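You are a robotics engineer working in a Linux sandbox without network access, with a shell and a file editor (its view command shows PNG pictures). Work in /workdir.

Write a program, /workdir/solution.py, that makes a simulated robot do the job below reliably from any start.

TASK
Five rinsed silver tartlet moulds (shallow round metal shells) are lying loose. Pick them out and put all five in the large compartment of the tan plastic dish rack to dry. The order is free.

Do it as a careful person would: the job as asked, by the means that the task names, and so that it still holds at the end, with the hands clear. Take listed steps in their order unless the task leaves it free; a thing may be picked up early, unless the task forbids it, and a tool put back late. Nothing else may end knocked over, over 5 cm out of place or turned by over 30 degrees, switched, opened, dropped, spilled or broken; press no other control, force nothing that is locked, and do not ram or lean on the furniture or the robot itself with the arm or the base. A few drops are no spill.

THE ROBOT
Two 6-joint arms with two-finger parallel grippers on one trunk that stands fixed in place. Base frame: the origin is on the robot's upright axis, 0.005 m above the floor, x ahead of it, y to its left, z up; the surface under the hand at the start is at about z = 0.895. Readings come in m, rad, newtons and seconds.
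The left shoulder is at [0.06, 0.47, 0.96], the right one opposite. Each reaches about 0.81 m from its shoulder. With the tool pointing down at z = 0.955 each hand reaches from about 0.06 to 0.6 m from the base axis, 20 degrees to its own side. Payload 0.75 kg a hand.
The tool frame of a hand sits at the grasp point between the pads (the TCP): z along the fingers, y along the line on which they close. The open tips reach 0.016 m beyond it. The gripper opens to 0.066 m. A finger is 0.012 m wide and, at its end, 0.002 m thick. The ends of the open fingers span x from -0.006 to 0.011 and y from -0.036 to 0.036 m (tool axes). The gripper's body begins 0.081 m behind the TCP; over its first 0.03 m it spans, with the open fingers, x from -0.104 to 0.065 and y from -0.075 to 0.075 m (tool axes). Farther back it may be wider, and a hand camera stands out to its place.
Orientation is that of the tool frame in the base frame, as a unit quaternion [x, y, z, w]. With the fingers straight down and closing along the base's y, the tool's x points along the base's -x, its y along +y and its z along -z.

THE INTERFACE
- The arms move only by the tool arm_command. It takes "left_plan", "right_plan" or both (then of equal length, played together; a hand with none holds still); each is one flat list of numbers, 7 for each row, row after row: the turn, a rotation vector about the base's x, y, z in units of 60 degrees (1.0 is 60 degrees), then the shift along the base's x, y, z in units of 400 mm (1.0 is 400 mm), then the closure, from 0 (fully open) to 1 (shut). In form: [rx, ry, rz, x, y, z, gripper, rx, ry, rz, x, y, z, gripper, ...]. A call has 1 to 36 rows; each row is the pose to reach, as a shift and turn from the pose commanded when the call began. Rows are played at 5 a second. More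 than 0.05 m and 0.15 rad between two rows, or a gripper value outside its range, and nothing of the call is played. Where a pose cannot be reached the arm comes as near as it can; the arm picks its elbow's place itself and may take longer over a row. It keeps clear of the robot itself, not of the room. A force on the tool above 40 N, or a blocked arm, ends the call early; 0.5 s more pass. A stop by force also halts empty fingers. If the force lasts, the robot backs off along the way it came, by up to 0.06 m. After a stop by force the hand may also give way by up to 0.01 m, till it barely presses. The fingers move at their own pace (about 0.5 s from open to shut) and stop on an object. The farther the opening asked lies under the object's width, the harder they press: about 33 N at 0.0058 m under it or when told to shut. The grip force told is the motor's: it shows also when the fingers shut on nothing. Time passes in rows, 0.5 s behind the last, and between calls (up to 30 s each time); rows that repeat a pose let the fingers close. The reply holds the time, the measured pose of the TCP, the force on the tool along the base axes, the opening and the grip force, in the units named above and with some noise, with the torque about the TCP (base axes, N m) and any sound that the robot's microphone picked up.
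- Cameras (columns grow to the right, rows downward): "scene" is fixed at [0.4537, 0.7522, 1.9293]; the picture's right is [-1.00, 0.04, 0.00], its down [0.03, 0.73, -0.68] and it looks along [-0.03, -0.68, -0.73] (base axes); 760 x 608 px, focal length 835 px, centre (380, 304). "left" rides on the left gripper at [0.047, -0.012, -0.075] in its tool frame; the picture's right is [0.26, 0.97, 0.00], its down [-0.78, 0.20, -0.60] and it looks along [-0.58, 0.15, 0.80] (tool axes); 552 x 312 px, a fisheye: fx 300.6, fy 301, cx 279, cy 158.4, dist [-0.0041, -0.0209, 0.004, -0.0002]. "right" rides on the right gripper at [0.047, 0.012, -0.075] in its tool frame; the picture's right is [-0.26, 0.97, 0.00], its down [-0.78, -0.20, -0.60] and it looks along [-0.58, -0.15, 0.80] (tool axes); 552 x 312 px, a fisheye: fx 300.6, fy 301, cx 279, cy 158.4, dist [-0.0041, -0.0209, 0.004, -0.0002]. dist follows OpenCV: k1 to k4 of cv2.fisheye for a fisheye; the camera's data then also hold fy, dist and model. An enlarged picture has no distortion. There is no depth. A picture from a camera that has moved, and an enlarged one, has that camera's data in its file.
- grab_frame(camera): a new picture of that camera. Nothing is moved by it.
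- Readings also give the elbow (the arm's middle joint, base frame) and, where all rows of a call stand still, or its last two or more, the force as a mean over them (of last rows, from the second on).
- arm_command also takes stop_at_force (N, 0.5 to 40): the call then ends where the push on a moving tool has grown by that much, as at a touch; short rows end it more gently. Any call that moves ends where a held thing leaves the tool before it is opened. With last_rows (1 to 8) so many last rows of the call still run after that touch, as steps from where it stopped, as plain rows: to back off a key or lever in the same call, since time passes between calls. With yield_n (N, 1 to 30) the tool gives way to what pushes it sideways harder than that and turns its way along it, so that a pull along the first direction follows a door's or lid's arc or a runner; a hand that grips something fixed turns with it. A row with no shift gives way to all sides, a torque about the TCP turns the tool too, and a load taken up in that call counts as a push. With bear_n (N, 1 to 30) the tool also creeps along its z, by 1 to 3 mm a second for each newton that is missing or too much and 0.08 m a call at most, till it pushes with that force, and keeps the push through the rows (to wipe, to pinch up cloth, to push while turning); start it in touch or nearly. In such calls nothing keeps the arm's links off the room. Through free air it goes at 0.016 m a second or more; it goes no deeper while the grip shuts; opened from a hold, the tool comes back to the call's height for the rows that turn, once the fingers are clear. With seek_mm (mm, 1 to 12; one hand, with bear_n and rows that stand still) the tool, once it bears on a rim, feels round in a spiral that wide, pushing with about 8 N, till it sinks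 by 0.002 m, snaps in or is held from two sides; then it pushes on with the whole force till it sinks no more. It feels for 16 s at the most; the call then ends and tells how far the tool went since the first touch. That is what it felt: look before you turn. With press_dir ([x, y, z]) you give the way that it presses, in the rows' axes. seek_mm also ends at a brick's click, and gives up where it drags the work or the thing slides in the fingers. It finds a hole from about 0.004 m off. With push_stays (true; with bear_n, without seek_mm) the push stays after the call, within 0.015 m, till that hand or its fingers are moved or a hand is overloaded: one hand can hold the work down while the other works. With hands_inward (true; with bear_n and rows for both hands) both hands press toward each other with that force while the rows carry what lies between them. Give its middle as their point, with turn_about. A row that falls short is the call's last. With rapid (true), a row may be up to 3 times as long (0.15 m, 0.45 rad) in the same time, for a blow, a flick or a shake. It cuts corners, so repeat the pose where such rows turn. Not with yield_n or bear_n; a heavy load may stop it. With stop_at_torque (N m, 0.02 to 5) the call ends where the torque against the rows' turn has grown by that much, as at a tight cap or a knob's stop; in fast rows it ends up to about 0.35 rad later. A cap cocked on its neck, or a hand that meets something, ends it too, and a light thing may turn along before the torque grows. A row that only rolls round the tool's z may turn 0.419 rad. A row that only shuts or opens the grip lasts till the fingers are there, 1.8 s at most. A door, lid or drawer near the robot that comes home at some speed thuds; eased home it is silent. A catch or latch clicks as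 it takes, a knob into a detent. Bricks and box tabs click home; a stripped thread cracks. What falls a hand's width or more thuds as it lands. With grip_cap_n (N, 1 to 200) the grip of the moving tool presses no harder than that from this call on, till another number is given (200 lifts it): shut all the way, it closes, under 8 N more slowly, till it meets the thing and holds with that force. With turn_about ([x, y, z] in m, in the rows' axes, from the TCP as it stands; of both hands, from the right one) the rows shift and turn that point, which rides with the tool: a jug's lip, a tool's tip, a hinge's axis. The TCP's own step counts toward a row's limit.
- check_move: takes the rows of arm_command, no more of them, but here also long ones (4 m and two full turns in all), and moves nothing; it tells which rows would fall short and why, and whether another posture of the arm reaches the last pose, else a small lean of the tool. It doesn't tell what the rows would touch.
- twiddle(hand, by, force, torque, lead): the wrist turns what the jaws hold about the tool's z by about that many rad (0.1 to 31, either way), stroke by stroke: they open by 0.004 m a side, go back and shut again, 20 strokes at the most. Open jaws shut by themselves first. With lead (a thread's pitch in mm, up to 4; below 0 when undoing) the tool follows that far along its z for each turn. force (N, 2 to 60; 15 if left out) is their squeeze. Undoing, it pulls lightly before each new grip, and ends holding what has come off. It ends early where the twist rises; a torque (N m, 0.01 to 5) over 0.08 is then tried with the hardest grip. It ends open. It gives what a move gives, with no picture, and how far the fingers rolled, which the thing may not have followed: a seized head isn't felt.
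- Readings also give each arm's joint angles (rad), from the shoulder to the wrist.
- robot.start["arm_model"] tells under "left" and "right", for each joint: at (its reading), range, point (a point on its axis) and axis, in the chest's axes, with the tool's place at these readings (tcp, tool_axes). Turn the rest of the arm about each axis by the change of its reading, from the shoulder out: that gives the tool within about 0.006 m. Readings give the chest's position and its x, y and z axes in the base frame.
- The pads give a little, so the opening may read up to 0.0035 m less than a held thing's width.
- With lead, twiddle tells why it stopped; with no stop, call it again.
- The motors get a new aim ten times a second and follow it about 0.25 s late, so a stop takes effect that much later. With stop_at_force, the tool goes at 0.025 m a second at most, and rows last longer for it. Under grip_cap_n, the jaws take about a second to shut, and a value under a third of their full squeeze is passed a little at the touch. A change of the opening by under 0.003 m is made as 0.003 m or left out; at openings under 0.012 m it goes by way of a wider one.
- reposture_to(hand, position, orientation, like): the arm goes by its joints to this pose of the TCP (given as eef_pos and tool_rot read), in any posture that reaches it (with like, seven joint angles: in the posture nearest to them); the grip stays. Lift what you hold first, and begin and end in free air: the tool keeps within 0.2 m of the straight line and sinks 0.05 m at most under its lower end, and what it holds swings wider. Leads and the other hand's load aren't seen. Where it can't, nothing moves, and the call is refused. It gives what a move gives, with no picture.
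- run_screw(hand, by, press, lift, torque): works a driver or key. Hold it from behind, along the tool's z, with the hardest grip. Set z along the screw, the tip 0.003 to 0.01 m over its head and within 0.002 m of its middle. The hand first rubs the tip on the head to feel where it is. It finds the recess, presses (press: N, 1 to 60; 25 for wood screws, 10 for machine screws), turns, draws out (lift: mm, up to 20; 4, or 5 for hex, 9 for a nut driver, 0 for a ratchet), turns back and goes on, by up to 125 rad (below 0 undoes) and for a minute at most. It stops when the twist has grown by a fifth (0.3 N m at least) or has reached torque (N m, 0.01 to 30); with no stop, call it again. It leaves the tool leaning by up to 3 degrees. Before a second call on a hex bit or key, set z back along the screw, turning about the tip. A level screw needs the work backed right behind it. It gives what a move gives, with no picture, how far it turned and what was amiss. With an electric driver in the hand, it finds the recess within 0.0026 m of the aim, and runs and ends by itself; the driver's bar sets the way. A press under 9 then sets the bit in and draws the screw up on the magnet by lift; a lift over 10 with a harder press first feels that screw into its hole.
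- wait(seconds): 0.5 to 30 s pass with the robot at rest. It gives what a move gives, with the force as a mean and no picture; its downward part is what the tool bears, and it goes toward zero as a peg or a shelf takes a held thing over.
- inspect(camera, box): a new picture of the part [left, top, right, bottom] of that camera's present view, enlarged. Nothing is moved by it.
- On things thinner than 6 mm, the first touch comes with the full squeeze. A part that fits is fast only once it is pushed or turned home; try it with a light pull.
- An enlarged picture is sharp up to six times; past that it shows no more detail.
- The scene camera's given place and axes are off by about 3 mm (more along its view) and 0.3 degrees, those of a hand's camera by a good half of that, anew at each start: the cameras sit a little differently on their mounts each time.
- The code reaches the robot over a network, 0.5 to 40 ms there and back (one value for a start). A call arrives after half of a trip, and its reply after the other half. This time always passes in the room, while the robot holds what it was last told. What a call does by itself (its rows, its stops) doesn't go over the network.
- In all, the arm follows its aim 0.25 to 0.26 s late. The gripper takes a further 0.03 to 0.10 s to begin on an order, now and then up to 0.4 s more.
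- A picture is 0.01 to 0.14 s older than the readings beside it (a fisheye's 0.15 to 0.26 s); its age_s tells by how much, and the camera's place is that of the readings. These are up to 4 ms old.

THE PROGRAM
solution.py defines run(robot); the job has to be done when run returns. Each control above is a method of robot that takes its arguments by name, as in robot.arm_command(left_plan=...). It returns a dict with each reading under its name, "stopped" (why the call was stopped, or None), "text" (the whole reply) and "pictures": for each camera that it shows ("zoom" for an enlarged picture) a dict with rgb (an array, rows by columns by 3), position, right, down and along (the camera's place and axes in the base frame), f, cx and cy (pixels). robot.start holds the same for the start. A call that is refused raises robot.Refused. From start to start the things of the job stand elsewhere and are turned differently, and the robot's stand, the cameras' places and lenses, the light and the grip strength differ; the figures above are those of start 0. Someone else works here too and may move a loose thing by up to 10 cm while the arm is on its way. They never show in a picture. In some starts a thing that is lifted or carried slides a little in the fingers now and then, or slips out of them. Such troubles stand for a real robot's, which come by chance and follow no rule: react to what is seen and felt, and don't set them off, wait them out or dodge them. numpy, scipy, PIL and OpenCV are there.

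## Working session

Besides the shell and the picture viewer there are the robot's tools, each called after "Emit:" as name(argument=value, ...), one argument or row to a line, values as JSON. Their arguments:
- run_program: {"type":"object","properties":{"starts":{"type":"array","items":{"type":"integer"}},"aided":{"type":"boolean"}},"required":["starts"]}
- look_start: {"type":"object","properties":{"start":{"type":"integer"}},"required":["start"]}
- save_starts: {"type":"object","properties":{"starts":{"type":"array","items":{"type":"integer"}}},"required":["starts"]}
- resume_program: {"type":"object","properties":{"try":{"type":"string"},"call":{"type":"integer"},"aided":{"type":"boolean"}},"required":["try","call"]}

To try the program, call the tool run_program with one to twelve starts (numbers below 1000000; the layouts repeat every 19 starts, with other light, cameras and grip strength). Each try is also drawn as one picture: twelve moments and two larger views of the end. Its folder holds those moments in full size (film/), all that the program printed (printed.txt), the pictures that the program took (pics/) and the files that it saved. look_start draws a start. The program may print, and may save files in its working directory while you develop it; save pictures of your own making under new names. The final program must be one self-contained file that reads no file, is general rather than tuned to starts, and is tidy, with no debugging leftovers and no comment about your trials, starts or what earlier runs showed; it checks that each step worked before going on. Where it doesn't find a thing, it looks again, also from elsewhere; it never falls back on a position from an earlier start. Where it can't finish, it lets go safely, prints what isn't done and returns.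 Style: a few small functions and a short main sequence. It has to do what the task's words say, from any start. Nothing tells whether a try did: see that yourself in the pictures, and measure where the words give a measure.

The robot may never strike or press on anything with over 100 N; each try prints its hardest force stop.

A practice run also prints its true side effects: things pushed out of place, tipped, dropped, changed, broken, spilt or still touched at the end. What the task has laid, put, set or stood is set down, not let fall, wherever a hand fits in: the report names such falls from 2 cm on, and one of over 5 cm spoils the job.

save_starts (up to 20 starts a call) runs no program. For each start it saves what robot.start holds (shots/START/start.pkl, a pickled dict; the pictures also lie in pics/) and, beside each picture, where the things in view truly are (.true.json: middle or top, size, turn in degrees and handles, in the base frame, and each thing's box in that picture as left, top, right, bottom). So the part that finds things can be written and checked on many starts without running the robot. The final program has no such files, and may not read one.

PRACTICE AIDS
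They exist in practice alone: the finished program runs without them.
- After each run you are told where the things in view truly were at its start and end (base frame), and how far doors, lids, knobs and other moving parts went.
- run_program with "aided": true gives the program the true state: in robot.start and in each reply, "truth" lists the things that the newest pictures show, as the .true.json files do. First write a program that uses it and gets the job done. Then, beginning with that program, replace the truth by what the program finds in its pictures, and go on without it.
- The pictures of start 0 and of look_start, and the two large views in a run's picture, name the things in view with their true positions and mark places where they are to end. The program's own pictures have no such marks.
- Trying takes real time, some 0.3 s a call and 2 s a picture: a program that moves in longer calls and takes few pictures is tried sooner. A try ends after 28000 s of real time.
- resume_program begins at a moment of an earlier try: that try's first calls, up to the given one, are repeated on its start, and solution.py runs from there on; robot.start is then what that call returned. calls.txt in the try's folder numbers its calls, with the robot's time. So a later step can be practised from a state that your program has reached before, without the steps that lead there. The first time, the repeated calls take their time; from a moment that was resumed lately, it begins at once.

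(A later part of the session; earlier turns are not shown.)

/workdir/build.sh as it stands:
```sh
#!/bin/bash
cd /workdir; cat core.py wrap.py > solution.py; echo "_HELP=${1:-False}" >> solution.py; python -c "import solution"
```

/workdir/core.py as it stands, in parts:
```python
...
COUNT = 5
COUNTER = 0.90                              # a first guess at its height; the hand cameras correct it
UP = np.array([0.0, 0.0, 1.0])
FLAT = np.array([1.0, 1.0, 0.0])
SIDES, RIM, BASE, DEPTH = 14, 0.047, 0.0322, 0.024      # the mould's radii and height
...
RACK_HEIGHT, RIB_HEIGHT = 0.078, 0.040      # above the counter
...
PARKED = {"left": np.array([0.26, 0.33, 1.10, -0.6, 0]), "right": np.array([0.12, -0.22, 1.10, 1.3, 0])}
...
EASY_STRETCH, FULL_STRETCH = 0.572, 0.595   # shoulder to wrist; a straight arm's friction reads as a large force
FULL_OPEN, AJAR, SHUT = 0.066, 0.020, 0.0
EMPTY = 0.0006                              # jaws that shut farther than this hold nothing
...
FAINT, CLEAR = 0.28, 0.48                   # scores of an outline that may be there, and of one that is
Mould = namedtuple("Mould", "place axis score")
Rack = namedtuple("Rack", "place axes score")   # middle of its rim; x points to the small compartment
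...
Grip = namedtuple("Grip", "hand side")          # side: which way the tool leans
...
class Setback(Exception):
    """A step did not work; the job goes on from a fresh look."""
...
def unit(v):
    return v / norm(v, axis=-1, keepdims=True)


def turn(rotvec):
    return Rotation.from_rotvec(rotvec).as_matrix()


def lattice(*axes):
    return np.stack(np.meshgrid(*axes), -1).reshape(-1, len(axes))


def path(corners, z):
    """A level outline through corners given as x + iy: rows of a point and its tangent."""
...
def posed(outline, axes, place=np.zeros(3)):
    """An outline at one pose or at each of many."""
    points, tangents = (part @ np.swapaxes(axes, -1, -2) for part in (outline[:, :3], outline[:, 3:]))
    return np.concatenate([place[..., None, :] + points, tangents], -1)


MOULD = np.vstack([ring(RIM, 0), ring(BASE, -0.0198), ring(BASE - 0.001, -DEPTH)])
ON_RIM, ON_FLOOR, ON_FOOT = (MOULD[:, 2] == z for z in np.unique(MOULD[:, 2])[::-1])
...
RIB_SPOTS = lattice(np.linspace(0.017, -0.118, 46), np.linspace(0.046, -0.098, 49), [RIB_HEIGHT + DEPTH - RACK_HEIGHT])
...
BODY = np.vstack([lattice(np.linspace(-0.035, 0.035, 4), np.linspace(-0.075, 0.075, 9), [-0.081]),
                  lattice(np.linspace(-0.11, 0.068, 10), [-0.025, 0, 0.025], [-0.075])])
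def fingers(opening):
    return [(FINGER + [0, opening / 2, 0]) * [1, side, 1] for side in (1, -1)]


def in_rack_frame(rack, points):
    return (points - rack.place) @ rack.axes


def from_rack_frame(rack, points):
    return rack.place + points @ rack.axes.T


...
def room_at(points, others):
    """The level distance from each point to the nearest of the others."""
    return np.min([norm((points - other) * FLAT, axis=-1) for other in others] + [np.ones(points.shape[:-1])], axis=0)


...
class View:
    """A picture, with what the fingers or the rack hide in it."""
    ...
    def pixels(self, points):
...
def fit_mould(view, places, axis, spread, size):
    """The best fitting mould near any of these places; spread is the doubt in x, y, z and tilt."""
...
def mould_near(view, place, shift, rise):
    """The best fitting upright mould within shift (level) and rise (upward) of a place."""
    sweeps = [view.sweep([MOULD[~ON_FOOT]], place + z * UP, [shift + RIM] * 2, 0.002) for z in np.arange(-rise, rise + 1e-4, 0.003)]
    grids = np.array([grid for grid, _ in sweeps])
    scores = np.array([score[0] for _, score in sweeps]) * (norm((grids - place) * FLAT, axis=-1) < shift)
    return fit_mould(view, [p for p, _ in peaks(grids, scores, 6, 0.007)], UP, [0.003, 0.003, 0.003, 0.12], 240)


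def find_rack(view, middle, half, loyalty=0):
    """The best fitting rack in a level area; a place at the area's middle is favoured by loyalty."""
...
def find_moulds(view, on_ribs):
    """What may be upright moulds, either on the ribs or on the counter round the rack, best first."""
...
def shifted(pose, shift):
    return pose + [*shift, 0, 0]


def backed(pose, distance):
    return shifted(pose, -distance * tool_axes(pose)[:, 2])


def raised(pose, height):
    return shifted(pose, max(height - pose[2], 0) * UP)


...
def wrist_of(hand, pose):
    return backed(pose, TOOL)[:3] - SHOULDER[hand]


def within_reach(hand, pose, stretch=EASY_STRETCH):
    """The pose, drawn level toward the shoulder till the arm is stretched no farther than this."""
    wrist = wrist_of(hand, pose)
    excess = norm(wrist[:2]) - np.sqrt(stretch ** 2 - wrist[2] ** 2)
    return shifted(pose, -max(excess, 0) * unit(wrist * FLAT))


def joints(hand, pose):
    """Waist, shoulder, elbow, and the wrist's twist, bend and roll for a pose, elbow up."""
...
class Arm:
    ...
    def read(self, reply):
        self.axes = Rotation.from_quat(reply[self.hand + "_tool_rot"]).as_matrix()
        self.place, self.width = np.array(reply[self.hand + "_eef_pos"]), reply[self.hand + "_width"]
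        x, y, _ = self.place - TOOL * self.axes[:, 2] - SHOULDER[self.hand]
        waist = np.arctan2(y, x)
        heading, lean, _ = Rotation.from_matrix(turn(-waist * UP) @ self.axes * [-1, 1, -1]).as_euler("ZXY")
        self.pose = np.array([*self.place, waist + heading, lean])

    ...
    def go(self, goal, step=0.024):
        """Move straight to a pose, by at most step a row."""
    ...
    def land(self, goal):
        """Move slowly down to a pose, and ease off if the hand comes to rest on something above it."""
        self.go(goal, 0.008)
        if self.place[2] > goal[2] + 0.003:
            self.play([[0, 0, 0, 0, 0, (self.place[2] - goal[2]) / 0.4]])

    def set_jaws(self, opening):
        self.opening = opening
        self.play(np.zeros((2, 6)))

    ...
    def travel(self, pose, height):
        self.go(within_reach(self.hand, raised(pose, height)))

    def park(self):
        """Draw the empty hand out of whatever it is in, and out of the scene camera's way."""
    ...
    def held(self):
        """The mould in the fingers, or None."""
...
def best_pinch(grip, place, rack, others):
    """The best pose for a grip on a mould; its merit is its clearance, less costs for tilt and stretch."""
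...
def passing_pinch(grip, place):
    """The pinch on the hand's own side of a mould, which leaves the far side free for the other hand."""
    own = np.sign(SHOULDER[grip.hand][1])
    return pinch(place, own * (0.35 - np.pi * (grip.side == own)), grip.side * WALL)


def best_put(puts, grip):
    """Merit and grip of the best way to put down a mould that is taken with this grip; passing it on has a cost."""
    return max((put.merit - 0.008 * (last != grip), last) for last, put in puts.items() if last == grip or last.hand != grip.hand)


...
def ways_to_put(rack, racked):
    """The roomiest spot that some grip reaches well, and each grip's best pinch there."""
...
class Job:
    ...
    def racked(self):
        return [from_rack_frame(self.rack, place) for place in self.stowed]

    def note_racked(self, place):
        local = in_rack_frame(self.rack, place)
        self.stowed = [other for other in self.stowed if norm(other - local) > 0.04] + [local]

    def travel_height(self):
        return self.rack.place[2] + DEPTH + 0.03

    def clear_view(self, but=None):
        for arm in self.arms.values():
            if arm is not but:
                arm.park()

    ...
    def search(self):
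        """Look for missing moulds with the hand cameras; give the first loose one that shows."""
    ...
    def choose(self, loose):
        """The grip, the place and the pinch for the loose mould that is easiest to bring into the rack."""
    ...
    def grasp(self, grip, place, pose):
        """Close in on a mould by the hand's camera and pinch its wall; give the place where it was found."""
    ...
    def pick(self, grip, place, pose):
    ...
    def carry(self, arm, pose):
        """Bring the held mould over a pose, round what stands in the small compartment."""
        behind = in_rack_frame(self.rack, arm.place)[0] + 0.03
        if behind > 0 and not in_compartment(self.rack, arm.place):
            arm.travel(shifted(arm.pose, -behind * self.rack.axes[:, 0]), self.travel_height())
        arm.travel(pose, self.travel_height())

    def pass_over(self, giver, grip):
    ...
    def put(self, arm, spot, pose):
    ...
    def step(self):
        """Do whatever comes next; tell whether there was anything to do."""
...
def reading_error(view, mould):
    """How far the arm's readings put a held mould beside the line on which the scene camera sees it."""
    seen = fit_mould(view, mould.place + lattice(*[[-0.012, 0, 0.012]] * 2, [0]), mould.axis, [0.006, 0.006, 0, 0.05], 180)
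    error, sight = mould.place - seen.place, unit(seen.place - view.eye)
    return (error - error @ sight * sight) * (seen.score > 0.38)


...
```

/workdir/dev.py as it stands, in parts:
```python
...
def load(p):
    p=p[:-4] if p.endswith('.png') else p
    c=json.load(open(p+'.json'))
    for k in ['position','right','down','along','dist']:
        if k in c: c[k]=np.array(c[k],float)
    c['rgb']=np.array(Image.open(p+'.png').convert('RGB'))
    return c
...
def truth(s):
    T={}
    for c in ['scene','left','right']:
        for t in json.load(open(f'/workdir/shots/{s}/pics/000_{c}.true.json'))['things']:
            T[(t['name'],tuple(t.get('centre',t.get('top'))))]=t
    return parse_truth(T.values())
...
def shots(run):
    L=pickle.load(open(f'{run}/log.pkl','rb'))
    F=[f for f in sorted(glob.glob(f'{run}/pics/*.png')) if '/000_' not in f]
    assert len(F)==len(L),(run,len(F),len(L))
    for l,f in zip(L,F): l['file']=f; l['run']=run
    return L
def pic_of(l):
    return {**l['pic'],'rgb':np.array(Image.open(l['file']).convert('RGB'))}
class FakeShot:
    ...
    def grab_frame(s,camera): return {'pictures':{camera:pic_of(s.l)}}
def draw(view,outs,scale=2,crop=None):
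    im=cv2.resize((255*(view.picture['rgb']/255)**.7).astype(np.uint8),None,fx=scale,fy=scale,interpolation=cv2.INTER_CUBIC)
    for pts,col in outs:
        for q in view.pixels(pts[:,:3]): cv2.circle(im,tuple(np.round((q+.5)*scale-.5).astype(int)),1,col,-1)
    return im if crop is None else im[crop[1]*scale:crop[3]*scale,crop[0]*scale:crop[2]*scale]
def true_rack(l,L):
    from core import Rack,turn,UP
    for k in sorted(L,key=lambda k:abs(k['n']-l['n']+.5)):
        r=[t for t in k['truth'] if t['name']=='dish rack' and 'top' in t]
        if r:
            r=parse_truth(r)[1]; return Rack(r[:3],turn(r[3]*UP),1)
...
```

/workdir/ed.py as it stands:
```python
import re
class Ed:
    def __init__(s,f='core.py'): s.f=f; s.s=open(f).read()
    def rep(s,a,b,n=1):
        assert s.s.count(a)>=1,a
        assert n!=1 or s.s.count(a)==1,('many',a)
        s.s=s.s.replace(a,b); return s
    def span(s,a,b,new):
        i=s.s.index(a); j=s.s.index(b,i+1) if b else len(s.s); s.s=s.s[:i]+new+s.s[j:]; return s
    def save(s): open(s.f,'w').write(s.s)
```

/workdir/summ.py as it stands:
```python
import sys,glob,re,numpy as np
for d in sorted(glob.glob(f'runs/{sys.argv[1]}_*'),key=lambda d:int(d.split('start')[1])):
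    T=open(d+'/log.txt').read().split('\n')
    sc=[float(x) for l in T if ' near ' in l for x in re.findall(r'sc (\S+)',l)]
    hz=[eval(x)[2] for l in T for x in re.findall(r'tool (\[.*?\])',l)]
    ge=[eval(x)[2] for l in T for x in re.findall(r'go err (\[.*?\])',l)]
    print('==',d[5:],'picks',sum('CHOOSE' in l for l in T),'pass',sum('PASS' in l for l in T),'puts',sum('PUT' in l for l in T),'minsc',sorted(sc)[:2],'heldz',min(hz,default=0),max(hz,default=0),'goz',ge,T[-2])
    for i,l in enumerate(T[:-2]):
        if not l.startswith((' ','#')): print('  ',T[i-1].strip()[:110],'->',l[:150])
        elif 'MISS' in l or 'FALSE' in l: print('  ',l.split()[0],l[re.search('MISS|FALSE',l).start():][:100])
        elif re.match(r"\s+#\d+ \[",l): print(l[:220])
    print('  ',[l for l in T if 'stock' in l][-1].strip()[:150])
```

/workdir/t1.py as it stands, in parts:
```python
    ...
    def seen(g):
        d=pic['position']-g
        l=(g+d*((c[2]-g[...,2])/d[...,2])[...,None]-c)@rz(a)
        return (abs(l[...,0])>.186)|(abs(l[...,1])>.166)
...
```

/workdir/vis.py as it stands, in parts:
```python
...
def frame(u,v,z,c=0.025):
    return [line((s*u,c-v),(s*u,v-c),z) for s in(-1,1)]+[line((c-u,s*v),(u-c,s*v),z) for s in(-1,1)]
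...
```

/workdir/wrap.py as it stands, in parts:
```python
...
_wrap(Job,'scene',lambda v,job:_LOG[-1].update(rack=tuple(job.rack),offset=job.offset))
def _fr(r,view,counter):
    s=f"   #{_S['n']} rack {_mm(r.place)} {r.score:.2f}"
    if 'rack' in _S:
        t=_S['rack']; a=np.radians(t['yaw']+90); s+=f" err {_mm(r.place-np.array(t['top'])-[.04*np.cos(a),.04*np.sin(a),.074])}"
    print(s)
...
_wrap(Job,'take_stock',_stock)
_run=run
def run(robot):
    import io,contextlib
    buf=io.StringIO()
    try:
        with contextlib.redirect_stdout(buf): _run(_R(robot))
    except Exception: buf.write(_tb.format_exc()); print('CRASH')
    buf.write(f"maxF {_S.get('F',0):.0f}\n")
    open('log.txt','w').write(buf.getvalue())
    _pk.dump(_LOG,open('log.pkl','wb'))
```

```bash
cd /workdir && cat > puterr.py <<'E'
from dev import *; from core import *
import sys,re
rows=[]
for run in sorted(sum((glob.glob(f'runs/{r}_*') for r in sys.argv[1:]),[])):
    L=pickle.load(open(f'{run}/log.pkl','rb')); T=open(run+'/log.txt').read()
    for m in re.finditer(r'#(\d+) PUT (\w+) (\[.*?\]) \[\s*(\S+)\s+(\S+)\]((?:\n   .*)*)',T):
        re_=re.search(r'reading_error (\[.*?\])',m[6])
        if not re_: continue
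        l=[l for l in L if l['n']>int(m[1]) and 'take_stock' in l['by']][0]; r=true_rack(l,L)
        P=in_rack_frame(r,np.array([t['centre'] for t in l['truth'] if t['name']=='tartlet mould']))[:,:2]*1000; t=np.array(eval(m[3]))[:2]
        e=P[norm(P-t,axis=1).argmin()]-t
        if norm(e)<40: rows.append((int(run.split('start')[1]),m[2]=='left',*t,float(m[4]),float(m[5]),any(eval(re_[1])),*e))
R=np.array(rows); np.set_printoptions(precision=0)
for s in np.unique(R[:,0]): print(int(s),*[f'{"L" if r[1] else ""}({r[2]:.0f},{r[3]:.0f})h{r[4]:.0f}{"+" if r[5]>0 else ""}{"" if r[6] else "!"}:{r[7]:.0f},{r[8]:.0f} ' for r in R[R[:,0]==s]])
print(R[:,7:].mean(0),R[:,7:].std(0))
E
python puterr.py 013
```

```text
1 (17,46)h133!:6,-0  (-118,-98)h-0:1,2  (-118,46)h182!:2,0  (17,-98)h51!:-3,-4  (-55,-29)h91!:5,-12 
2 (17,46)h128:0,3  (-118,-98)h11!:-2,8  (17,-98)h56!:0,3  (-118,46)h186:-1,-3  (-49,-20)h96!:1,7 
5 (17,46)h129:-4,8  (-118,-98)h-2!:-4,6  (17,-98)h48!:-1,3  (-118,46)h40+:-2,2  (-49,-20)h89:2,3 
9 (-118,46)h192!:3,10  (17,-98)h83:3,-1  (17,46)h134!:3,7  L(-118,-80)h-177+:-2,3  (-43,-23)h92!:3,6 
10 (-118,46)h178:-4,-10  (17,-98)h80:1,-1  (17,46)h132:-4,3  (-118,-98)h14!:1,15  (-43,-23)h89!:8,9 
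11 (17,-98)h72:-3,0  (-118,46)h-155!:-3,6  (17,46)h129:-0,7  (-118,-98)h-20!:-2,6  (-49,-20)h93:2,0 
12 (17,46)h127:-1,-3  (-118,-98)h11!:-3,-3  (17,-98)h55:1,6  (-118,46)h185:-0,-0  (-52,-23)h95:-1,6 
13 (17,46)h123!:5,-3  (-118,-98)h-4:-2,2  (-118,46)h182!:-3,13  (17,-98)h52!:1,12  (-58,-20)h92:3,6 
14 (17,46)h132:-2,5  (-118,-98)h-8!:-3,10  (17,-98)h42!:-3,5  (-118,46)h33+:-2,2  (-52,-17)h83!:2,4 
15 (17,46)h121:3,3  (-118,-98)h13!:-1,-1  (17,-98)h59!:5,-3  (-118,46)h177!:-3,-17  (-52,-38)h96!:6,-6 
[0. 2.] [3. 6.]
```

```bash
cd /workdir && cat > t14.py <<'E'
from dev import *; import core; from core import *
import sys,re,os
from multiprocessing import Pool
cv2.setNumThreads(1)
def one(run):
    L=shots(run); out=[]
    for a,b in zip(L,L[1:]):
        if a['cam']=='scene' and 'put' in a['by']:
            arm=Arm(FakeShot(b),b['cam']); arm.opening=SHUT; arm.grip=Grip(b['cam'],np.sign(arm.pose[4])); m=arm.held()
            t=min([t for t in a['truth']+b['truth'] if t['name']=='tartlet mould'],key=lambda t:norm(m.place-t['centre']))
            tp=np.array(t['centre'])+.012*m.axis+(a['rack'][0]-true_rack(a,L).place)
            out.append(dict(a=a,place=arm.place,axes=arm.axes,m=tuple(m),tp=tp,hand=arm.hand))
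    return out
if __name__=='__main__':
    R=sum(Pool(2).map(one,sorted(glob.glob('runs/013_*'))),[]); pickle.dump(R,open('t14.pkl','wb'))
E
OMP_NUM_THREADS=1 python t14.py; cat > t15.py <<'E'
from dev import *; import core; from core import *
from multiprocessing import Pool
R=pickle.load(open('t14.pkl','rb'))
def one(r):
    p=pic_of(r['a']); p={**p,'position':p['position']+r['a']['offset']}; m=Mould(*r['m']); o=[]
    parts=[*fingers(0),np.vstack([BODY[:36],BODY[:36]-.06*UP]),np.vstack([BODY[36:],BODY[36:]-.06*UP])]
    for bl in ([],[r['place']+q@r['axes'].T for q in parts]):
        v=View(p,0.8,None,bl)
        s=fit_mould(v, m.place + lattice(*[[-0.012, 0, 0.012]] * 2, [0]), m.axis, [0.006, 0.006, 0, 0.05], 180); L=core.LAST
        sight=unit(s.place-v.eye); perp=lambda e:norm(e-e@sight*sight)*1000
        o+=[s.score,L[1],L[3],perp(s.place-r['tp'])]
    c=v.pixels(s.place).astype(int)
    im=draw(v,[(posed(MOULD[ON_RIM][::2],L[0],s.place),(255,0,0))],3)[(c[1]-50)*3:(c[1]+50)*3,(c[0]-50)*3:(c[0]+50)*3]
    return o+[perp(m.place-r['tp'])],im
if __name__=='__main__':
    O=Pool(2).map(one,R); A=np.array([o[0] for o in O]); np.set_printoptions(precision=2)
    i=np.argsort(A[:,0]); print(A[i][:14]); print(np.sort(A[:,3]).round(0)); print(np.sort(A[:,7]).round(0)); print(np.sort(A[:,8]).round(0))
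    i=np.argsort(-A[:,7])[:10]; print(A[i])
    Image.fromarray(np.vstack([np.hstack([O[k][1] for k in i[j:j+5]]) for j in (0,5)])).save('pics/v.png')
E
OMP_NUM_THREADS=1 python t15.py
```

```text
[[ 0.09  0.09  1.   12.25  0.04  0.04  0.05 29.51  1.56]
 [ 0.1   0.1   1.   29.28  0.02  0.02  0.01 33.1  11.12]
 [ 0.1   0.1   1.   15.03  0.04  0.04  0.04 32.81  3.86]
 [ 0.14  0.14  1.    3.13  0.3   0.3   0.13  1.83  7.22]
 [ 0.16  0.16  1.   23.5   0.17  0.17  0.07  4.11  3.87]
 [ 0.17  0.17  1.   11.95  0.24  0.24  0.11  2.36 10.72]
 [ 0.17  0.17  1.    3.89  0.32  0.32  0.12 32.49 16.57]
 [ 0.18  0.18  1.    6.52  0.09  0.09  0.07 10.45 10.95]
 [ 0.18  0.18  1.   25.41  0.03  0.03  0.01 27.11  1.24]
 [ 0.19  0.19  1.   21.79  0.5   0.5   0.24 21.22  9.19]
 [ 0.21  0.21  1.    2.42  0.49  0.49  0.26  3.44 10.38]
 [ 0.25  0.25  1.    0.83  0.44  0.44  0.3   0.59  2.92]
 [ 0.26  0.26  1.    1.78  0.28  0.28  0.4   3.35 12.12]
 [ 0.26  0.26  1.    3.96  0.02  0.02  0.32 19.56  1.89]]
[ 0.  1.  1.  1.  1.  1.  1.  1.  1.  1.  1.  1.  1.  1.  1.  1.  1.  1.  1.  1.  1.  1.  1.  2.  2.  2.  2.  2.  2.  2.  2.  2.  2.  2.  3.  3.  3.  3.  3.
  4.  4.  5.  5.  7. 12. 12. 15. 22. 23. 25. 29.]
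[ 1.  1.  1.  1.  1.  1.  1.  1.  1.  1.  1.  1.  1.  1.  1.  1.  1.  1.  1.  1.  1.  1.  1.  1.  1.  2.  2.  2.  2.  2.  2.  2.  2.  2.  3.  3.  3.  3.  3.
  3.  4.  5.  5. 10. 20. 21. 27. 30. 32. 33. 33.]
[ 1.  1.  1.  1.  2.  2.  2.  3.  3.  3.  3.  4.  4.  4.  4.  5.  5.  5.  5.  6.  6.  6.  7.  7.  7.  7.  9.  9.  9. 10. 10. 10. 10. 10. 11. 11. 11. 11. 11.
 11. 12. 12. 12. 12. 12. 14. 16. 16. 17. 17. 20.]
[[ 0.1   0.1   1.   29.28  0.02  0.02  0.01 33.1  11.12]
 [ 0.1   0.1   1.   15.03  0.04  0.04  0.04 32.81  3.86]
 [ 0.17  0.17  1.    3.89  0.32  0.32  0.12 32.49 16.57]
 [ 0.09  0.09  1.   12.25  0.04  0.04  0.05 29.51  1.56]
 [ 0.18  0.18  1.   25.41  0.03  0.03  0.01 27.11  1.24]
 [ 0.19  0.19  1.   21.79  0.5   0.5   0.24 21.22  9.19]
 [ 0.26  0.26  1.    3.96  0.02  0.02  0.32 19.56  1.89]
 [ 0.18  0.18  1.    6.52  0.09  0.09  0.07 10.45 10.95]
 [ 0.46  0.46  1.    4.72  0.58  0.58  0.71  4.67  4.1 ]
 [ 0.34  0.34  1.    4.5   0.41  0.41  0.87  4.52 11.57]]
```

```bash
cd /workdir && python - <<'E'
from ed import Ed
e=Ed()
e.rep('np.linspace(0.046, -0.098, 49)','np.linspace(0.044, -0.100, 49)')
e.rep('(seen.score > 0.38)','(seen.score > 0.24)')
e.span('# Places on the drainboard','# Corners of the shut','''# Places on the drainboard, and all that the hand cameras search, in the rack's frame.
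BOARD_SPOTS = lattice([-0.17, -0.07, 0.03, 0.13], [0.23, 0.31], [DEPTH - RACK_HEIGHT])
LOOKOUTS = np.vstack([BOARD_SPOTS, lattice([-0.10, 0], [0.04, -0.07], RIB_SPOTS[:1, 2])])
''')
e.span('def within_reach(','def joints(','')
e.rep('def reachable(','''def within_reach(hand, pose, stretch=EASY_STRETCH):
    """The pose, drawn level toward the shoulder till the arm is stretched no farther than this and the wrist can bend to it."""
    wrist = wrist_of(hand, pose)
    excess = norm(wrist[:2]) - np.sqrt(stretch ** 2 - wrist[2] ** 2)
    pose = shifted(pose, -max(excess, 0) * unit(wrist * FLAT))
    return within_reach(hand, pose, stretch - 0.003) if joints(hand, pose)[4] > 2.15 and stretch > 0.45 else pose


def reachable(''')
e.rep('''                       for place, axes in aims[first + 1:first + 37]])
''','''                       for place, axes in aims[first + 1:first + 37]])
        if norm(self.place[:2] - path[-1][:2]) > 0.03:
            raise Setback(f"the {self.hand} hand fell short")
''')
e.span('    def scene(self):','    def search(self):','''    def scene_view(self):
        picture = self.robot.grab_frame(camera="scene")["pictures"]["scene"]
        return View({**picture, "position": picture["position"] + self.offset}, 0.8)

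    def overviews(self):
        """Views of the counter: the scene camera's, then the hand cameras' from high up."""
        yield self.scene_view()
        for hand, y in (("right", -0.15), ("right", -0.45), ("left", 0.15)):
            self.arms[hand].go(np.array([0.30, y, 1.16, 0, 0]))
            view = self.arms[hand].view()
            self.clear_view()
            yield view

    def locate_rack(self):
        for view in self.overviews():
            rack = find_rack(view, np.array([0.55, -0.15, COUNTER + RACK_HEIGHT]), (0.45, 0.8))
            if rack.score > CLEAR:
                return rack
        raise Setback("the rack is not in sight")

    def scene(self):
        """A new view of the scene camera; the rack is followed in it."""
        before = self.rack or self.locate_rack()
        view = self.scene_view()
        rack = find_rack(view, before.place, (0.33, 0.33), loyalty=0.1)
        if norm(rack.place - before.place) < 0.012:
            rack = rack._replace(place=(rack.place + 2 * before.place) / 3)
        view.rack = self.rack = rack
        return view

    def take_stock(self):
        """Note the moulds that show in the compartment, and give those that may lie loose."""
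        view = self.scene()
        for mould in find_moulds(view, on_ribs=True):
            if mould.score > CLEAR:
                self.note_racked(mould.place)
        found = [Mould(place, axis, score - 0.12 * sum(norm(place - miss) < 0.025 for miss in self.misses))
                 for place, axis, score in find_moulds(view, on_ribs=False)]
        del self.stowed[max(COUNT - sum(mould.score > SURE for mould in found), 0):]
        likely = from_rack_frame(self.rack, BOARD_SPOTS) if len(self.stowed) < COUNT else []
        return [mould for mould in found if mould.score > (FAINT if room_at(mould.place, likely) < 0.09 else SURE)]

''')
e.rep('self.stowed = [other for other in self.stowed if norm(other - local) > 0.04] + [local]','self.stowed = [local] + [other for other in self.stowed if norm(other - local) > 0.04]')
e.rep("# the moulds in the compartment, in the rack's frame","# the moulds in the compartment, in the rack's frame; the last seen comes first")
e.rep('FAINT, CLEAR = 0.28, 0.48                   # scores of an outline that may be there, and of one that is','FAINT, CLEAR, SURE = 0.28, 0.48, 0.60       # grades of how well an outline shows in a picture')
e.span('    def put(self','    def holder(self','''    def put(self, arm, spot, pose):
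        """Set the held mould down at a spot; give the place where it is seen afterwards."""
        local = in_rack_frame(self.rack, spot)
        self.carry(arm, pose)
        arm.travel(pose, self.travel_height() - 0.015)
        view, mould = self.scene(), arm.load()
        if norm(from_rack_frame(self.rack, local) - spot) > 0.02:
            raise Setback("the rack has been moved")
        spot, error = from_rack_frame(self.rack, local), reading_error(view, mould)
        sag = BASE * norm(mould.axis[:2]) + DEPTH * (mould.axis[2] - 1)
        pose = shifted(arm.pose, spot + error + sag * UP - mould.place)
        arm.go(raised(pose, arm.place[2]))
        arm.go(shifted(pose, 0.03 * UP), 0.012)
        arm.land(pose)
        arm.set_jaws(AJAR)
        arm.go(backed(arm.pose, 0.035), 0.008)
        mould = mould_near(arm.view(self.rack), spot + error, 0.02, 0.012)
        if mould.score < CLEAR:
            raise Setback("the mould is not seen where it was set down")
        return mould.place - error

    def deliver(self, arm):
        """Put the held mould into the rack, or pass it to the hand that is better placed for that."""
        self.scene()
        spot, puts = ways_to_put(self.rack, self.racked())
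        _, grip = best_put(puts, arm.grip)
        if grip == arm.grip:
            self.note_racked(self.put(arm, spot, puts[grip].pose))
        else:
            self.pass_over(arm, grip)

''')
e.rep('''        arm.go(raised(pose, arm.place[2]))
''','')
e.rep('''        mould = giver.held()
        if mould is None:
            raise Setback("the mould has slipped out")
        self.grasp(grip, mould.place, passing_pinch(grip, mould.place))
''','''        place = giver.load().place
        self.grasp(grip, place, passing_pinch(grip, place))
''')
e.rep('''        return mould if mould.score > CLEAR or self.width > EMPTY else None
''','''        return mould if mould.score > CLEAR or self.width > EMPTY else None

    def load(self):
        """The mould that has to be in the fingers."""
        mould = self.held()
        if mould is None:
            raise Setback(f"the mould has slipped out of the {self.hand} hand")
        return mould
''')
e.rep('''        behind = in_rack_frame(self.rack, arm.place)[0] + 0.03
''','''        if arm.place[2] < self.travel_height() - 0.015:
            arm.travel(arm.pose, self.travel_height())
        behind = in_rack_frame(self.rack, arm.place)[0] + 0.03
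''')
e.span('    def step(self):','def reading_error','''    def step(self):
        """Do whatever comes next; tell whether nothing was left to do."""
        holder = self.holder()
        self.clear_view(but=holder)
        if holder:
            self.deliver(holder)
            return False
        loose = self.take_stock() or self.search()
        if loose:
            self.pick(*self.choose(loose))
        return not loose

    def let_go(self):
        """Set a mould that is still held down on a free part of the drainboard, and draw both hands clear."""
        arm = self.holder()
        self.clear_view(but=arm)
        if arm:
            others = [mould.place for mould in self.take_stock()]
            ways = [(spot, *best_pinch(arm.grip, spot, self.rack, others)) for spot in from_rack_frame(self.rack, BOARD_SPOTS)]
            spot, _, pose = max(ways, key=lambda way: 10 * min(room_at(way[0], others), 2 * RIM) + way[1])
            if pose is None:
                raise Setback(f"the {arm.hand} hand finds no place to set its mould down")
            self.put(arm, spot, pose)
            arm.park()
        return True


''')
e.span('def run(robot):',None,'''def persist(robot, action, times):
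    """Repeat an action, through setbacks, till it tells that it is finished."""
    for _ in range(times):
        try:
            if action():
                return
        except (Setback, robot.Refused) as setback:
            print(setback)


def run(robot):
    job = Job(robot)
    persist(robot, job.step, 40)
    persist(robot, job.let_go, 4)
    if len(job.stowed) < COUNT:
        print(f"Not done: {COUNT - len(job.stowed)} of the {COUNT} moulds have not been seen in the large compartment.")
''')
e.save()
E
python - <<'E'
import re
s=open('/workdir/wrap.py').read()
s=s.replace("def _fr(r,view,counter):","def _fr(r,view,*a,**k):")
s=s.replace("_run=run\n","""def _hack(robot):
    H=_HELP if isinstance(_HELP,str) else ''
    G=globals()
    if 'R' in H:   # scene camera fails on the rack at first
        g=G['find_rack']
        def f(view,m,h,loyalty=0):
            r=g(view,m,h,loyalty); return r._replace(score=.3) if not loyalty and view.picture.get('model')!='fisheye' else r
        G['find_rack']=f
    if 'S' in H:   # scene camera misses the last loose mould
        g2=G['find_moulds']
        def f2(view,on_ribs):
            r=g2(view,on_ribs); return [] if not on_ribs and sum(m.score>.45 for m in r)<=2 else r
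        G['find_moulds']=f2
    if 'G' in H:   # give up while holding
        g3=G['persist']
        G['persist']=lambda robot,action,times:g3(robot,action,2 if times>10 else times)
_run=run
""").replace("    buf=io.StringIO()\n","    buf=io.StringIO(); _hack(robot)\n")
open('/workdir/wrap.py','w').write(s)
E
cat > t4b.py <<'E'
from dev import *; import core; from core import *
from multiprocessing import Pool
class Fake:
    def __init__(s,n): s.start=pickle.load(open(f'shots/{n}/start.pkl','rb'))
def sim(a):
    s,seed=a
    M,rack=truth(s); job=Job(Fake(s)); rng=np.random.default_rng(seed+100*s)
    sh=np.zeros(3)
    if seed:
        while True:
            sh=rng.uniform(-.1,.1,3)*FLAT
            if .05<norm(sh)<.1 and -.04<sh[1]<.02 and sh[0]>-.08: break
    job.rack=Rack(rack[:3]+sh,turn(rack[3]*UP),1); loose=[Mould(m,UP,1) for m in M]; worst=0; bend=0; n=0
    def move(hand,a,b):
        nonlocal worst,bend
        arm=job.arms[hand]; H=job.travel_height(); arm.pose=within_reach(hand,raised(a,H)); goal=within_reach(hand,raised(b,H)); arm.place=goal[:3]
        def play(rows):
            nonlocal worst
            r=np.vstack([np.zeros(6),rows]); worst=max(worst,norm(np.diff(r[:,3:],axis=0),axis=1).max()*400)
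        arm.play=play; arm.go(goal)
        bend=max(bend,*[joints(hand,within_reach(hand,arm.pose+t*(goal-arm.pose)))[4] for t in np.linspace(0,1,30)])
    try:
      while loose:
        g0,place,pose=job.choose(loose); loose=[m for m in loose if m.place is not place]
        spot,puts=ways_to_put(job.rack,job.racked()); me,g=best_put(puts,g0)
        move(g0.hand,PARKED[g0.hand],backed(pose,.06))
        if g!=g0:
            H=from_rack_frame(job.rack, np.array([-0.13, np.clip(-job.rack.place[1], -0.05, 0.28), DEPTH + 0.03]))
            move(g0.hand,pose,passing_pinch(g0,H)); pose=passing_pinch(g,H); move(g.hand,PARKED[g.hand],backed(pose,.06))
            if not reachable(g.hand,pose): return s,seed,sh.round(2),'pass unreachable',g,round(norm(wrist_of(g.hand,pose)),3)
        move(g.hand,pose,puts[g].pose); move(g.hand,backed(puts[g].pose,.06),PARKED[g.hand])
        room=room_at(spot,job.racked()); job.note_racked(spot); n+=1
    except Setback as e: return s,seed,sh.round(2),n,str(e)
    if worst>35 or bend>2.17 or room<.09: return s,seed,sh.round(2),round(worst),round(bend,2),round(room*1000)
if __name__=='__main__':
    for r in Pool(2).map(sim,[(s,k) for k in range(3) for s in range(19)]):
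        if r: print(*r)
E
time OMP_NUM_THREADS=1 python t4b.py
```

```text
6 1 [ 0.1 -0.  -0. ] pass unreachable Grip(hand='right', side=-1) 0.631
9 1 [ 0.07  0.02 -0.  ] 25 1.7 81
15 1 [0.07 0.01 0.  ] pass unreachable Grip(hand='right', side=1) 0.605
6 2 [0.09 0.   0.  ] pass unreachable Grip(hand='right', side=-1) 0.624
15 2 [0.08 0.   0.  ] pass unreachable Grip(hand='right', side=-1) 0.608
real	1m40.475s
user	3m0.007s
sys	0m0.068s
```

```bash
cd /workdir && python - <<'E'
from ed import Ed
e=Ed()
e.rep('''    def pass_over(self, giver, grip):
''','''    def pass_over(self, giver, grip):
        """Hold the mould out between the shoulders, and take it there with the other hand."""
''')
e.rep('''0.28), DEPTH + 0.03]))
''','''0.28), DEPTH + 0.03]))
        place[0] = min(place[0], 0.47)
''')
e.save()
E
./build.sh '"RS"'
```

```text
(no output)
```

Emit:
run_program(
  starts=[101,102],
  aided=true,
)

```text
start 101: the program ran to its end; ended at 409 s after 211 calls; force stops 0; side effects: none; picture: runs/014_start101/film.png
truly, at the start (base frame, m): tartlet mould middle [0.364, -0.2, 0.907], turned -98.0 degrees; dish rack top [0.474, -0.433, 0.899], turned -96.0 degrees; tartlet mould middle [0.414, -0.123, 0.907], turned -96.0 degrees; tartlet mould middle [0.455, -0.222, 0.907], turned -95.0 degrees; tartlet mould middle [0.518, -0.136, 0.907], turned -96.0 degrees; tartlet mould middle [0.652, -0.198, 0.907], turned -70.0 degrees; washing-up liquid cap middle [0.633, 0.483, 1.074], turned -106.0 degrees; dish rack middle [0.514, -0.437, 0.934], turned -96.0 degrees; washing-up liquid bottle middle [0.633, 0.483, 0.978], turned -106.0 degrees; scouring pad middle [0.638, -0.353, 0.957], turned -96.0 degrees; coffee filter middle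 [0.667, 0.664, 1.138], turned -100.0 degrees; coffee maker switch middle [0.584, 0.626, 0.908], turned to -10.0 degrees (shut -10.0, open 10.0); steel beaker middle [0.63, -0.468, 0.952], turned -96.0 degrees; coffee jug middle [0.647, 0.668, 0.992], turned 170.0 degrees
truly, at the end (base frame, m): tartlet mould middle [0.535, -0.397, 0.947], turned -107.0 degrees; dish rack top [0.474, -0.433, 0.899], turned -96.0 degrees; tartlet mould middle [0.386, -0.517, 0.947], turned 144.0 degrees; tartlet mould middle [0.521, -0.541, 0.947], turned -118.0 degrees; tartlet mould middle [0.399, -0.379, 0.947], turned 10.0 degrees; tartlet mould middle [0.458, -0.448, 0.947], turned -75.0 degrees; washing-up liquid cap middle [0.633, 0.483, 1.074], turned -106.0 degrees; dishwasher power button middle [0.284, -0.274, 0.714], slid to -0.0 (shut 0.0, open 0.003); washing-up liquid bottle middle [0.633, 0.483, 0.978], turned -106.0 degrees
truly, parts that move: coffee maker switch turns from -10 (shut) to 10 (open) degrees: -10 at the start, -10 to -10 on the way, -10 at the end; dishwasher power button slides from 0 (shut) to 3 (open) mm: -0 at the start, -0 to -0 on the way, -0 at the end; microwave door turns from 0 (shut) to 100 (open) degrees: 0 at the start, 0 to 0 on the way, 0 at the end; tap lever turns from 0 (shut) to 28 (open) degrees: -0 at the start, -0 to -0 on the way, -0 at the end; tap spout turns from -20 (shut) to 75 (open) degrees: 0 at the start, 0 to 0 on the way, 0 at the end; microwave turntable turns from 0 (shut) to 90 (open) degrees: 0 at the start, 0 to 0 on the way, 0 at the end

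start 102: the program ran to its end; ended at 387 s after 201 calls; force stops 0; side effects: none; picture: runs/014_start102/film.png
truly, at the start (base frame, m): tartlet mould middle [0.403, -0.326, 0.917], turned -98.0 degrees; dish rack top [0.513, -0.559, 0.91], turned -96.0 degrees; tartlet mould middle [0.453, -0.249, 0.917], turned -96.0 degrees; tartlet mould middle [0.494, -0.348, 0.917], turned -95.0 degrees; tartlet mould middle [0.573, -0.231, 0.917], turned -12.0 degrees; tartlet mould middle [0.698, -0.292, 0.917], turned -15.0 degrees; dish rack middle [0.553, -0.563, 0.945], turned -96.0 degrees; washing-up liquid cap middle [0.673, 0.357, 1.085], turned -106.0 degrees; coffee maker switch middle [0.623, 0.5, 0.918], turned to -10.0 degrees (shut -10.0, open 10.0); coffee filter middle [0.707, 0.538, 1.149], turned -100.0 degrees; coffee jug middle [0.686, 0.542, 1.002], turned 170.0 degrees; scouring pad middle [0.676, -0.479, 0.967], turned -96.0 degrees; washing-up liquid bottle middle [0.673, 0.357, 0.989], turned -106.0 degrees
truly, at the end (base frame, m): tartlet mould middle [0.575, -0.52, 0.957], turned -116.0 degrees; dish rack top [0.513, -0.559, 0.91], turned -96.0 degrees; tartlet mould middle [0.438, -0.636, 0.957], turned 149.0 degrees; tartlet mould middle [0.443, -0.507, 0.957], turned 71.0 degrees; tartlet mould middle [0.513, -0.589, 0.957], turned -121.0 degrees; tartlet mould middle [0.564, -0.666, 0.957], turned -72.0 degrees; washing-up liquid cap middle [0.673, 0.357, 1.085], turned -106.0 degrees; washing-up liquid bottle middle [0.673, 0.357, 0.989], turned -106.0 degrees; coffee maker switch middle [0.623, 0.5, 0.918], turned to -10.0 degrees (shut -10.0, open 10.0)
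truly, parts that move: coffee maker switch turns from -10 (shut) to 10 (open) degrees: -10 at the start, -10 to -10 on the way, -10 at the end; tap lever turns from 0 (shut) to 28 (open) degrees: -0 at the start, -0 to -0 on the way, -0 at the end; tap spout turns from -20 (shut) to 75 (open) degrees: 0 at the start, 0 to 0 on the way, 0 at the end; microwave door turns from 0 (shut) to 100 (open) degrees: 0 at the start, 0 to 0 on the way, 0 at the end; microwave turntable turns from 0 (shut) to 90 (open) degrees: 0 at the start, 0 to 0 on the way, 0 at the end
```

```bash
cd /workdir && python summ.py 014; head -12 runs/014_start102/log.txt | cut -c1-150; head -6 runs/014_start101/log.txt | cut -c1-150; grep -A14 MISS runs/014_start101/log.txt | cut -c1-150 | grep -v -e rack -e held; python puterr.py 014
```

```text
== 014_start101 picks 7 pass 0 puts 5 minsc [0.2, 0.2] heldz 16 34 goz [-5] maxF 29
   #101 MISS [[518, -136, 919], [652, -198, 919]]
   #114 near [531, -170, 940] sc 0.37 tilt 2 err [111, -19, 21] ttilt 0 -> the right hand does not find the mould
   #118 MISS [[419, -151, 919], [652, -198, 919]]
   #128 near [422, -155, 917] sc 0.46 tilt 1 err [3, -4, -2] ttilt 0 -> the right hand does not find the mould
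   #132 MISS [[419, -151, 919], [652, -198, 919]]
   #169 MISS [[652, -198, 919]]
   #211 stock loose [] stowed [[-55, -13], [-121, -85], [15, 46], [14, -96], [-120, 51]]
== 014_start102 picks 5 pass 0 puts 5 minsc [0.2, 0.21] heldz 17 26 goz [] maxF 30
   #109 MISS [[573, -231, 929], [698, -292, 929]]
   #151 MISS [[573, -231, 929]]
   #201 stock loose [] stowed [[-109, -86], [20, -103], [-38, -32], [-117, 43], [18, 43]]
   #7 rack [559, -564, 978] 0.74 err [6, -1, -6]
   #13 rack [156, 43, 978] 0.28 err [-396, 606, -6]
   #19 rack [532, -560, 978] 0.53 err [-20, 3, -6]
   #20 rack [559, -564, 978] 0.74 err [6, -1, -6]
   #20 stock loose [(578, -233, 0.78), (703, -294, 0.75), (457, -251, 0.65), (407, -327, 0.62), (498, -349, 0.48)] stowed []
#20 CHOOSE right [407, -327, 924] [112. -31.]
   #24 near [399, -329, 926] sc 0.68 tilt 4 err [-4, -3, -3] ttilt 0
   #27 near [400, -332, 925] sc 0.71 tilt 4 err [-3, -5, -4] ttilt 0
   #33 held [393, -322, 1035] sc 0.74 tilt 1 err [-4, -4, -3] ttilt 4 tool [-7, -33, 18] w 0.0024
   #34 rack [552, -568, 979] 0.84 err [-1, -5, -5]
#34 PUT right [17, 44, -14] [ 84. -31.]
   #37 rack [552, -568, 979] 0.77 err [-1, -5, -5]
   #7 rack [513, -420, 978] 0.79 err [-1, 17, 5]
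   #13 rack [525, -436, 978] 0.51 err [11, 1, 5]
   #14 rack [513, -420, 978] 0.78 err [-1, 17, 5]
   #14 stock loose [(649, -180, 0.63), (517, -119, 0.61), (456, -206, 0.59), (365, -184, 0.54), (416, -107, 0.54)] stowed []
#14 CHOOSE right [365, -184, 924] [103. -31.]
   #18 near [365, -208, 921] sc 0.56 tilt 1 err [1, -8, 2] ttilt 0
   #101 stock loose [] stowed [[-120, -84], [15, -95], [15, 47]] MISS [[518, -136, 919], [652, -198, 919]]
   #104 near [328, -255, 890] sc 0.20 tilt 3 err [-189, -120, -29] ttilt 0
   #107 near [514, -145, 917] sc 0.64 tilt 3 err [-4, -9, -2] ttilt 0
#110 CHOOSE right [514, -145, 917] [106. -31.]
   #114 near [531, -170, 940] sc 0.37 tilt 2 err [111, -19, 21] ttilt 0
the right hand does not find the mould
   #118 TRUE changed [('tart', [419, -151, 907], 0)]
   #118 stock loose [] stowed [[-120, -84], [14, -95], [15, 47]] MISS [[419, -151, 919], [652, -198, 919]]
   #121 near [421, -159, 916] sc 0.62 tilt 2 err [2, -9, -3] ttilt 0
#124 CHOOSE right [421, -159, 916] [ 91. -31.]
   #128 near [422, -155, 917] sc 0.46 tilt 1 err [3, -4, -2] ttilt 0
the right hand does not find the mould
   #132 stock loose [] stowed [[-120, -84], [14, -95], [15, 47]] MISS [[419, -151, 919], [652, -198, 919]]
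   #135 near [421, -158, 914] sc 0.61 tilt 2 err [2, -7, -5] ttilt 0
#138 CHOOSE right [421, -158, 914] [ 91. -31.]
   #142 near [422, -155, 918] sc 0.51 tilt 2 err [3, -4, -1] ttilt 0
   #145 near [420, -154, 918] sc 0.56 tilt 3 err [1, -4, -1] ttilt 0
#152 PUT right [-118, 44, -14] [-146.  -31.]
   #158 reading_error [3, 0, 1] [0.48 0.56 1.   0.36]
   #162 go err [0, 1, -5] 0.008
   #164 near [399, -382, 957] sc 0.74 tilt 1 err [0, -2, -2] ttilt 0
   #169 TRUE changed [('tart', [399, -380, 947], 0)]
   #169 stock loose [] stowed [[-120, -84], [15, -95], [15, 47], [-119, 51]] MISS [[652, -198, 919]]
   #172 near [319, -217, 910] sc 0.20 tilt 2 err [-80, 164, -49] ttilt 0
   #175 near [542, -161, 938] sc 0.36 tilt 2 err [-110, 37, 19] ttilt 0
   #178 near [648, -206, 921] sc 0.58 tilt 3 err [-4, -9, 2] ttilt 0
#181 CHOOSE right [648, -206, 921] [ 74. -37.]
   #185 near [651, -201, 918] sc 0.54 tilt 2 err [-1, -3, -1] ttilt 0
   #188 near [651, -200, 918] sc 0.56 tilt 1 err [0, -3, -1] ttilt 0
#195 PUT right [-55, -16, -14] [ 83. -31.]
   #201 reading_error [-1, -1, 1] [0.48 0.57 1.   0.3 ]
   #207 near [457, -450, 956] sc 0.68 tilt 2 err [-1, -2, -3] ttilt 0
   #211 TRUE changed [('tart', [458, -448, 947], 0)]
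101 (17,44)h99:-0,-2  (-118,-100)h-10!:-1,7  (17,-100)h41:1,-2  (-118,44)h-146:-2,1  (-55,-16)h83:1,-1 
102 (17,44)h84:1,1  (-118,-100)h-17:11,16  (-118,44)h-137:3,0  (17,-100)h38:2,3  (-37,-28)h4:0,-2 
[2. 2.] [4. 5.]
```

```bash
cd /workdir && cat t6.py && python t6.py runs/014_start101 114 128 142 185
```

```text
from dev import *; import core; from core import *; from mont import mont
import time,sys
L=shots('runs/'+sys.argv[1]); ims=[]
for l in L:
    if l['n'] not in map(int,sys.argv[2:]): continue
    arm=Arm(FakeShot(l),l['cam']); v=arm.view()
    T=min((t for t in l['truth'] if t['name']=='tartlet mould'),key=lambda t:norm(t['centre']-arm.place-arm.axes@[0,np.sign(arm.pose[4])*.04,.06]))
    t=np.array(T['centre'])+.012*UP; arm.opening=0; arm.grip=Grip(arm.hand,np.sign(arm.pose[4]))
    m=arm.held() if 'held' in l['by'] else mould_near(v,t,.03,.018)
    print(l['n'],np.round(core.LAST[1:],2),np.round((m.place-t)*1000))
    u=int(np.clip(v.pixels(m.place)[0]-125,0,302))
    ims.append(draw(v,[(posed(MOULD,core.LAST[0],m.place),(255,0,0))],2,(u,0,u+250,190)))
mont(ims,'pics/v.png',3)Traceback (most recent call last):
  File "/workdir/t6.py", line 3, in <module>
    L=shots('runs/'+sys.argv[1]); ims=[]
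  File "/workdir/dev.py", line 28, in shots
    L=pickle.load(open(f'{run}/log.pkl','rb'))
                  ~~~~^^^^^^^^^^^^^^^^^^^^^^^
FileNotFoundError: [Errno 2] No such file or directory: 'runs/runs/014_start101/log.pkl'
```

View /workdir/pics/v.png

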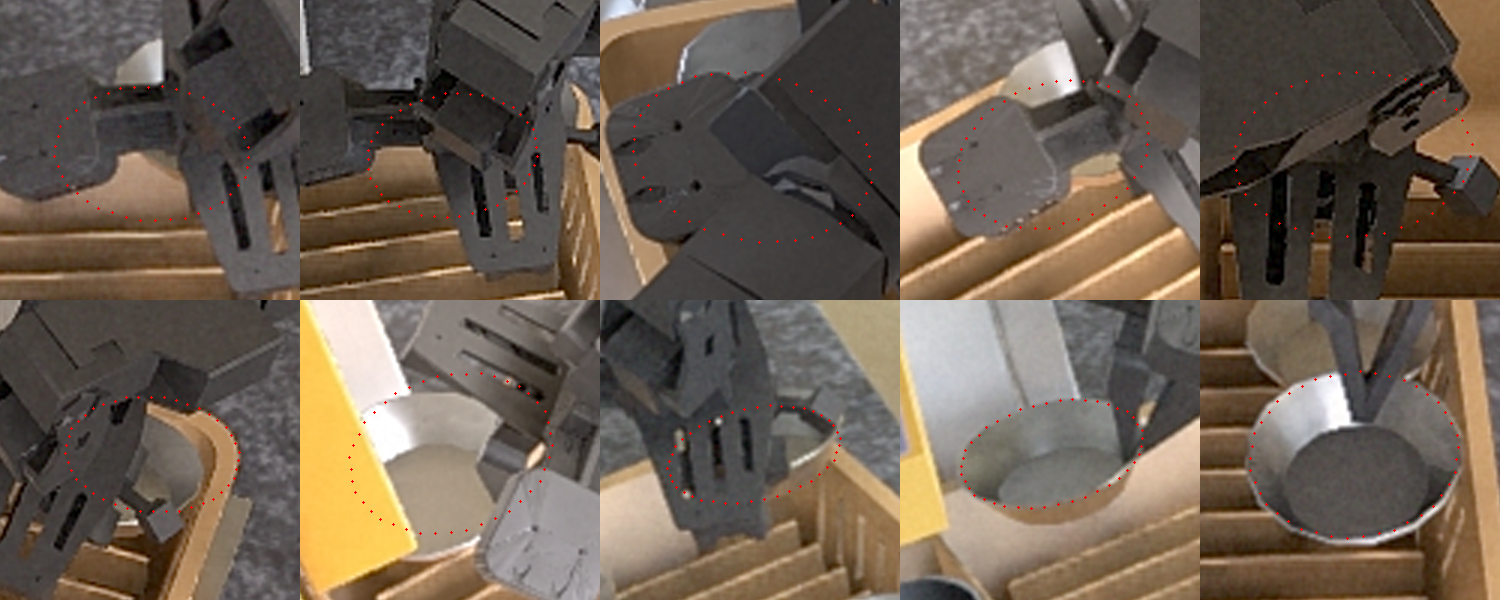

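```bash
cd /workdir && python t6.py 014_start101 114 128 185
```

```text
114 [ 0.64  0.7   0.44  0.61 29.3 ] [ 3. -6. -3.]
128 [ 0.46  0.61  0.8   0.61 27.2 ] [ 3. -4. -2.]
185 [ 0.54  0.5   0.82  0.62 31.37] [-1. -3. -1.]
```

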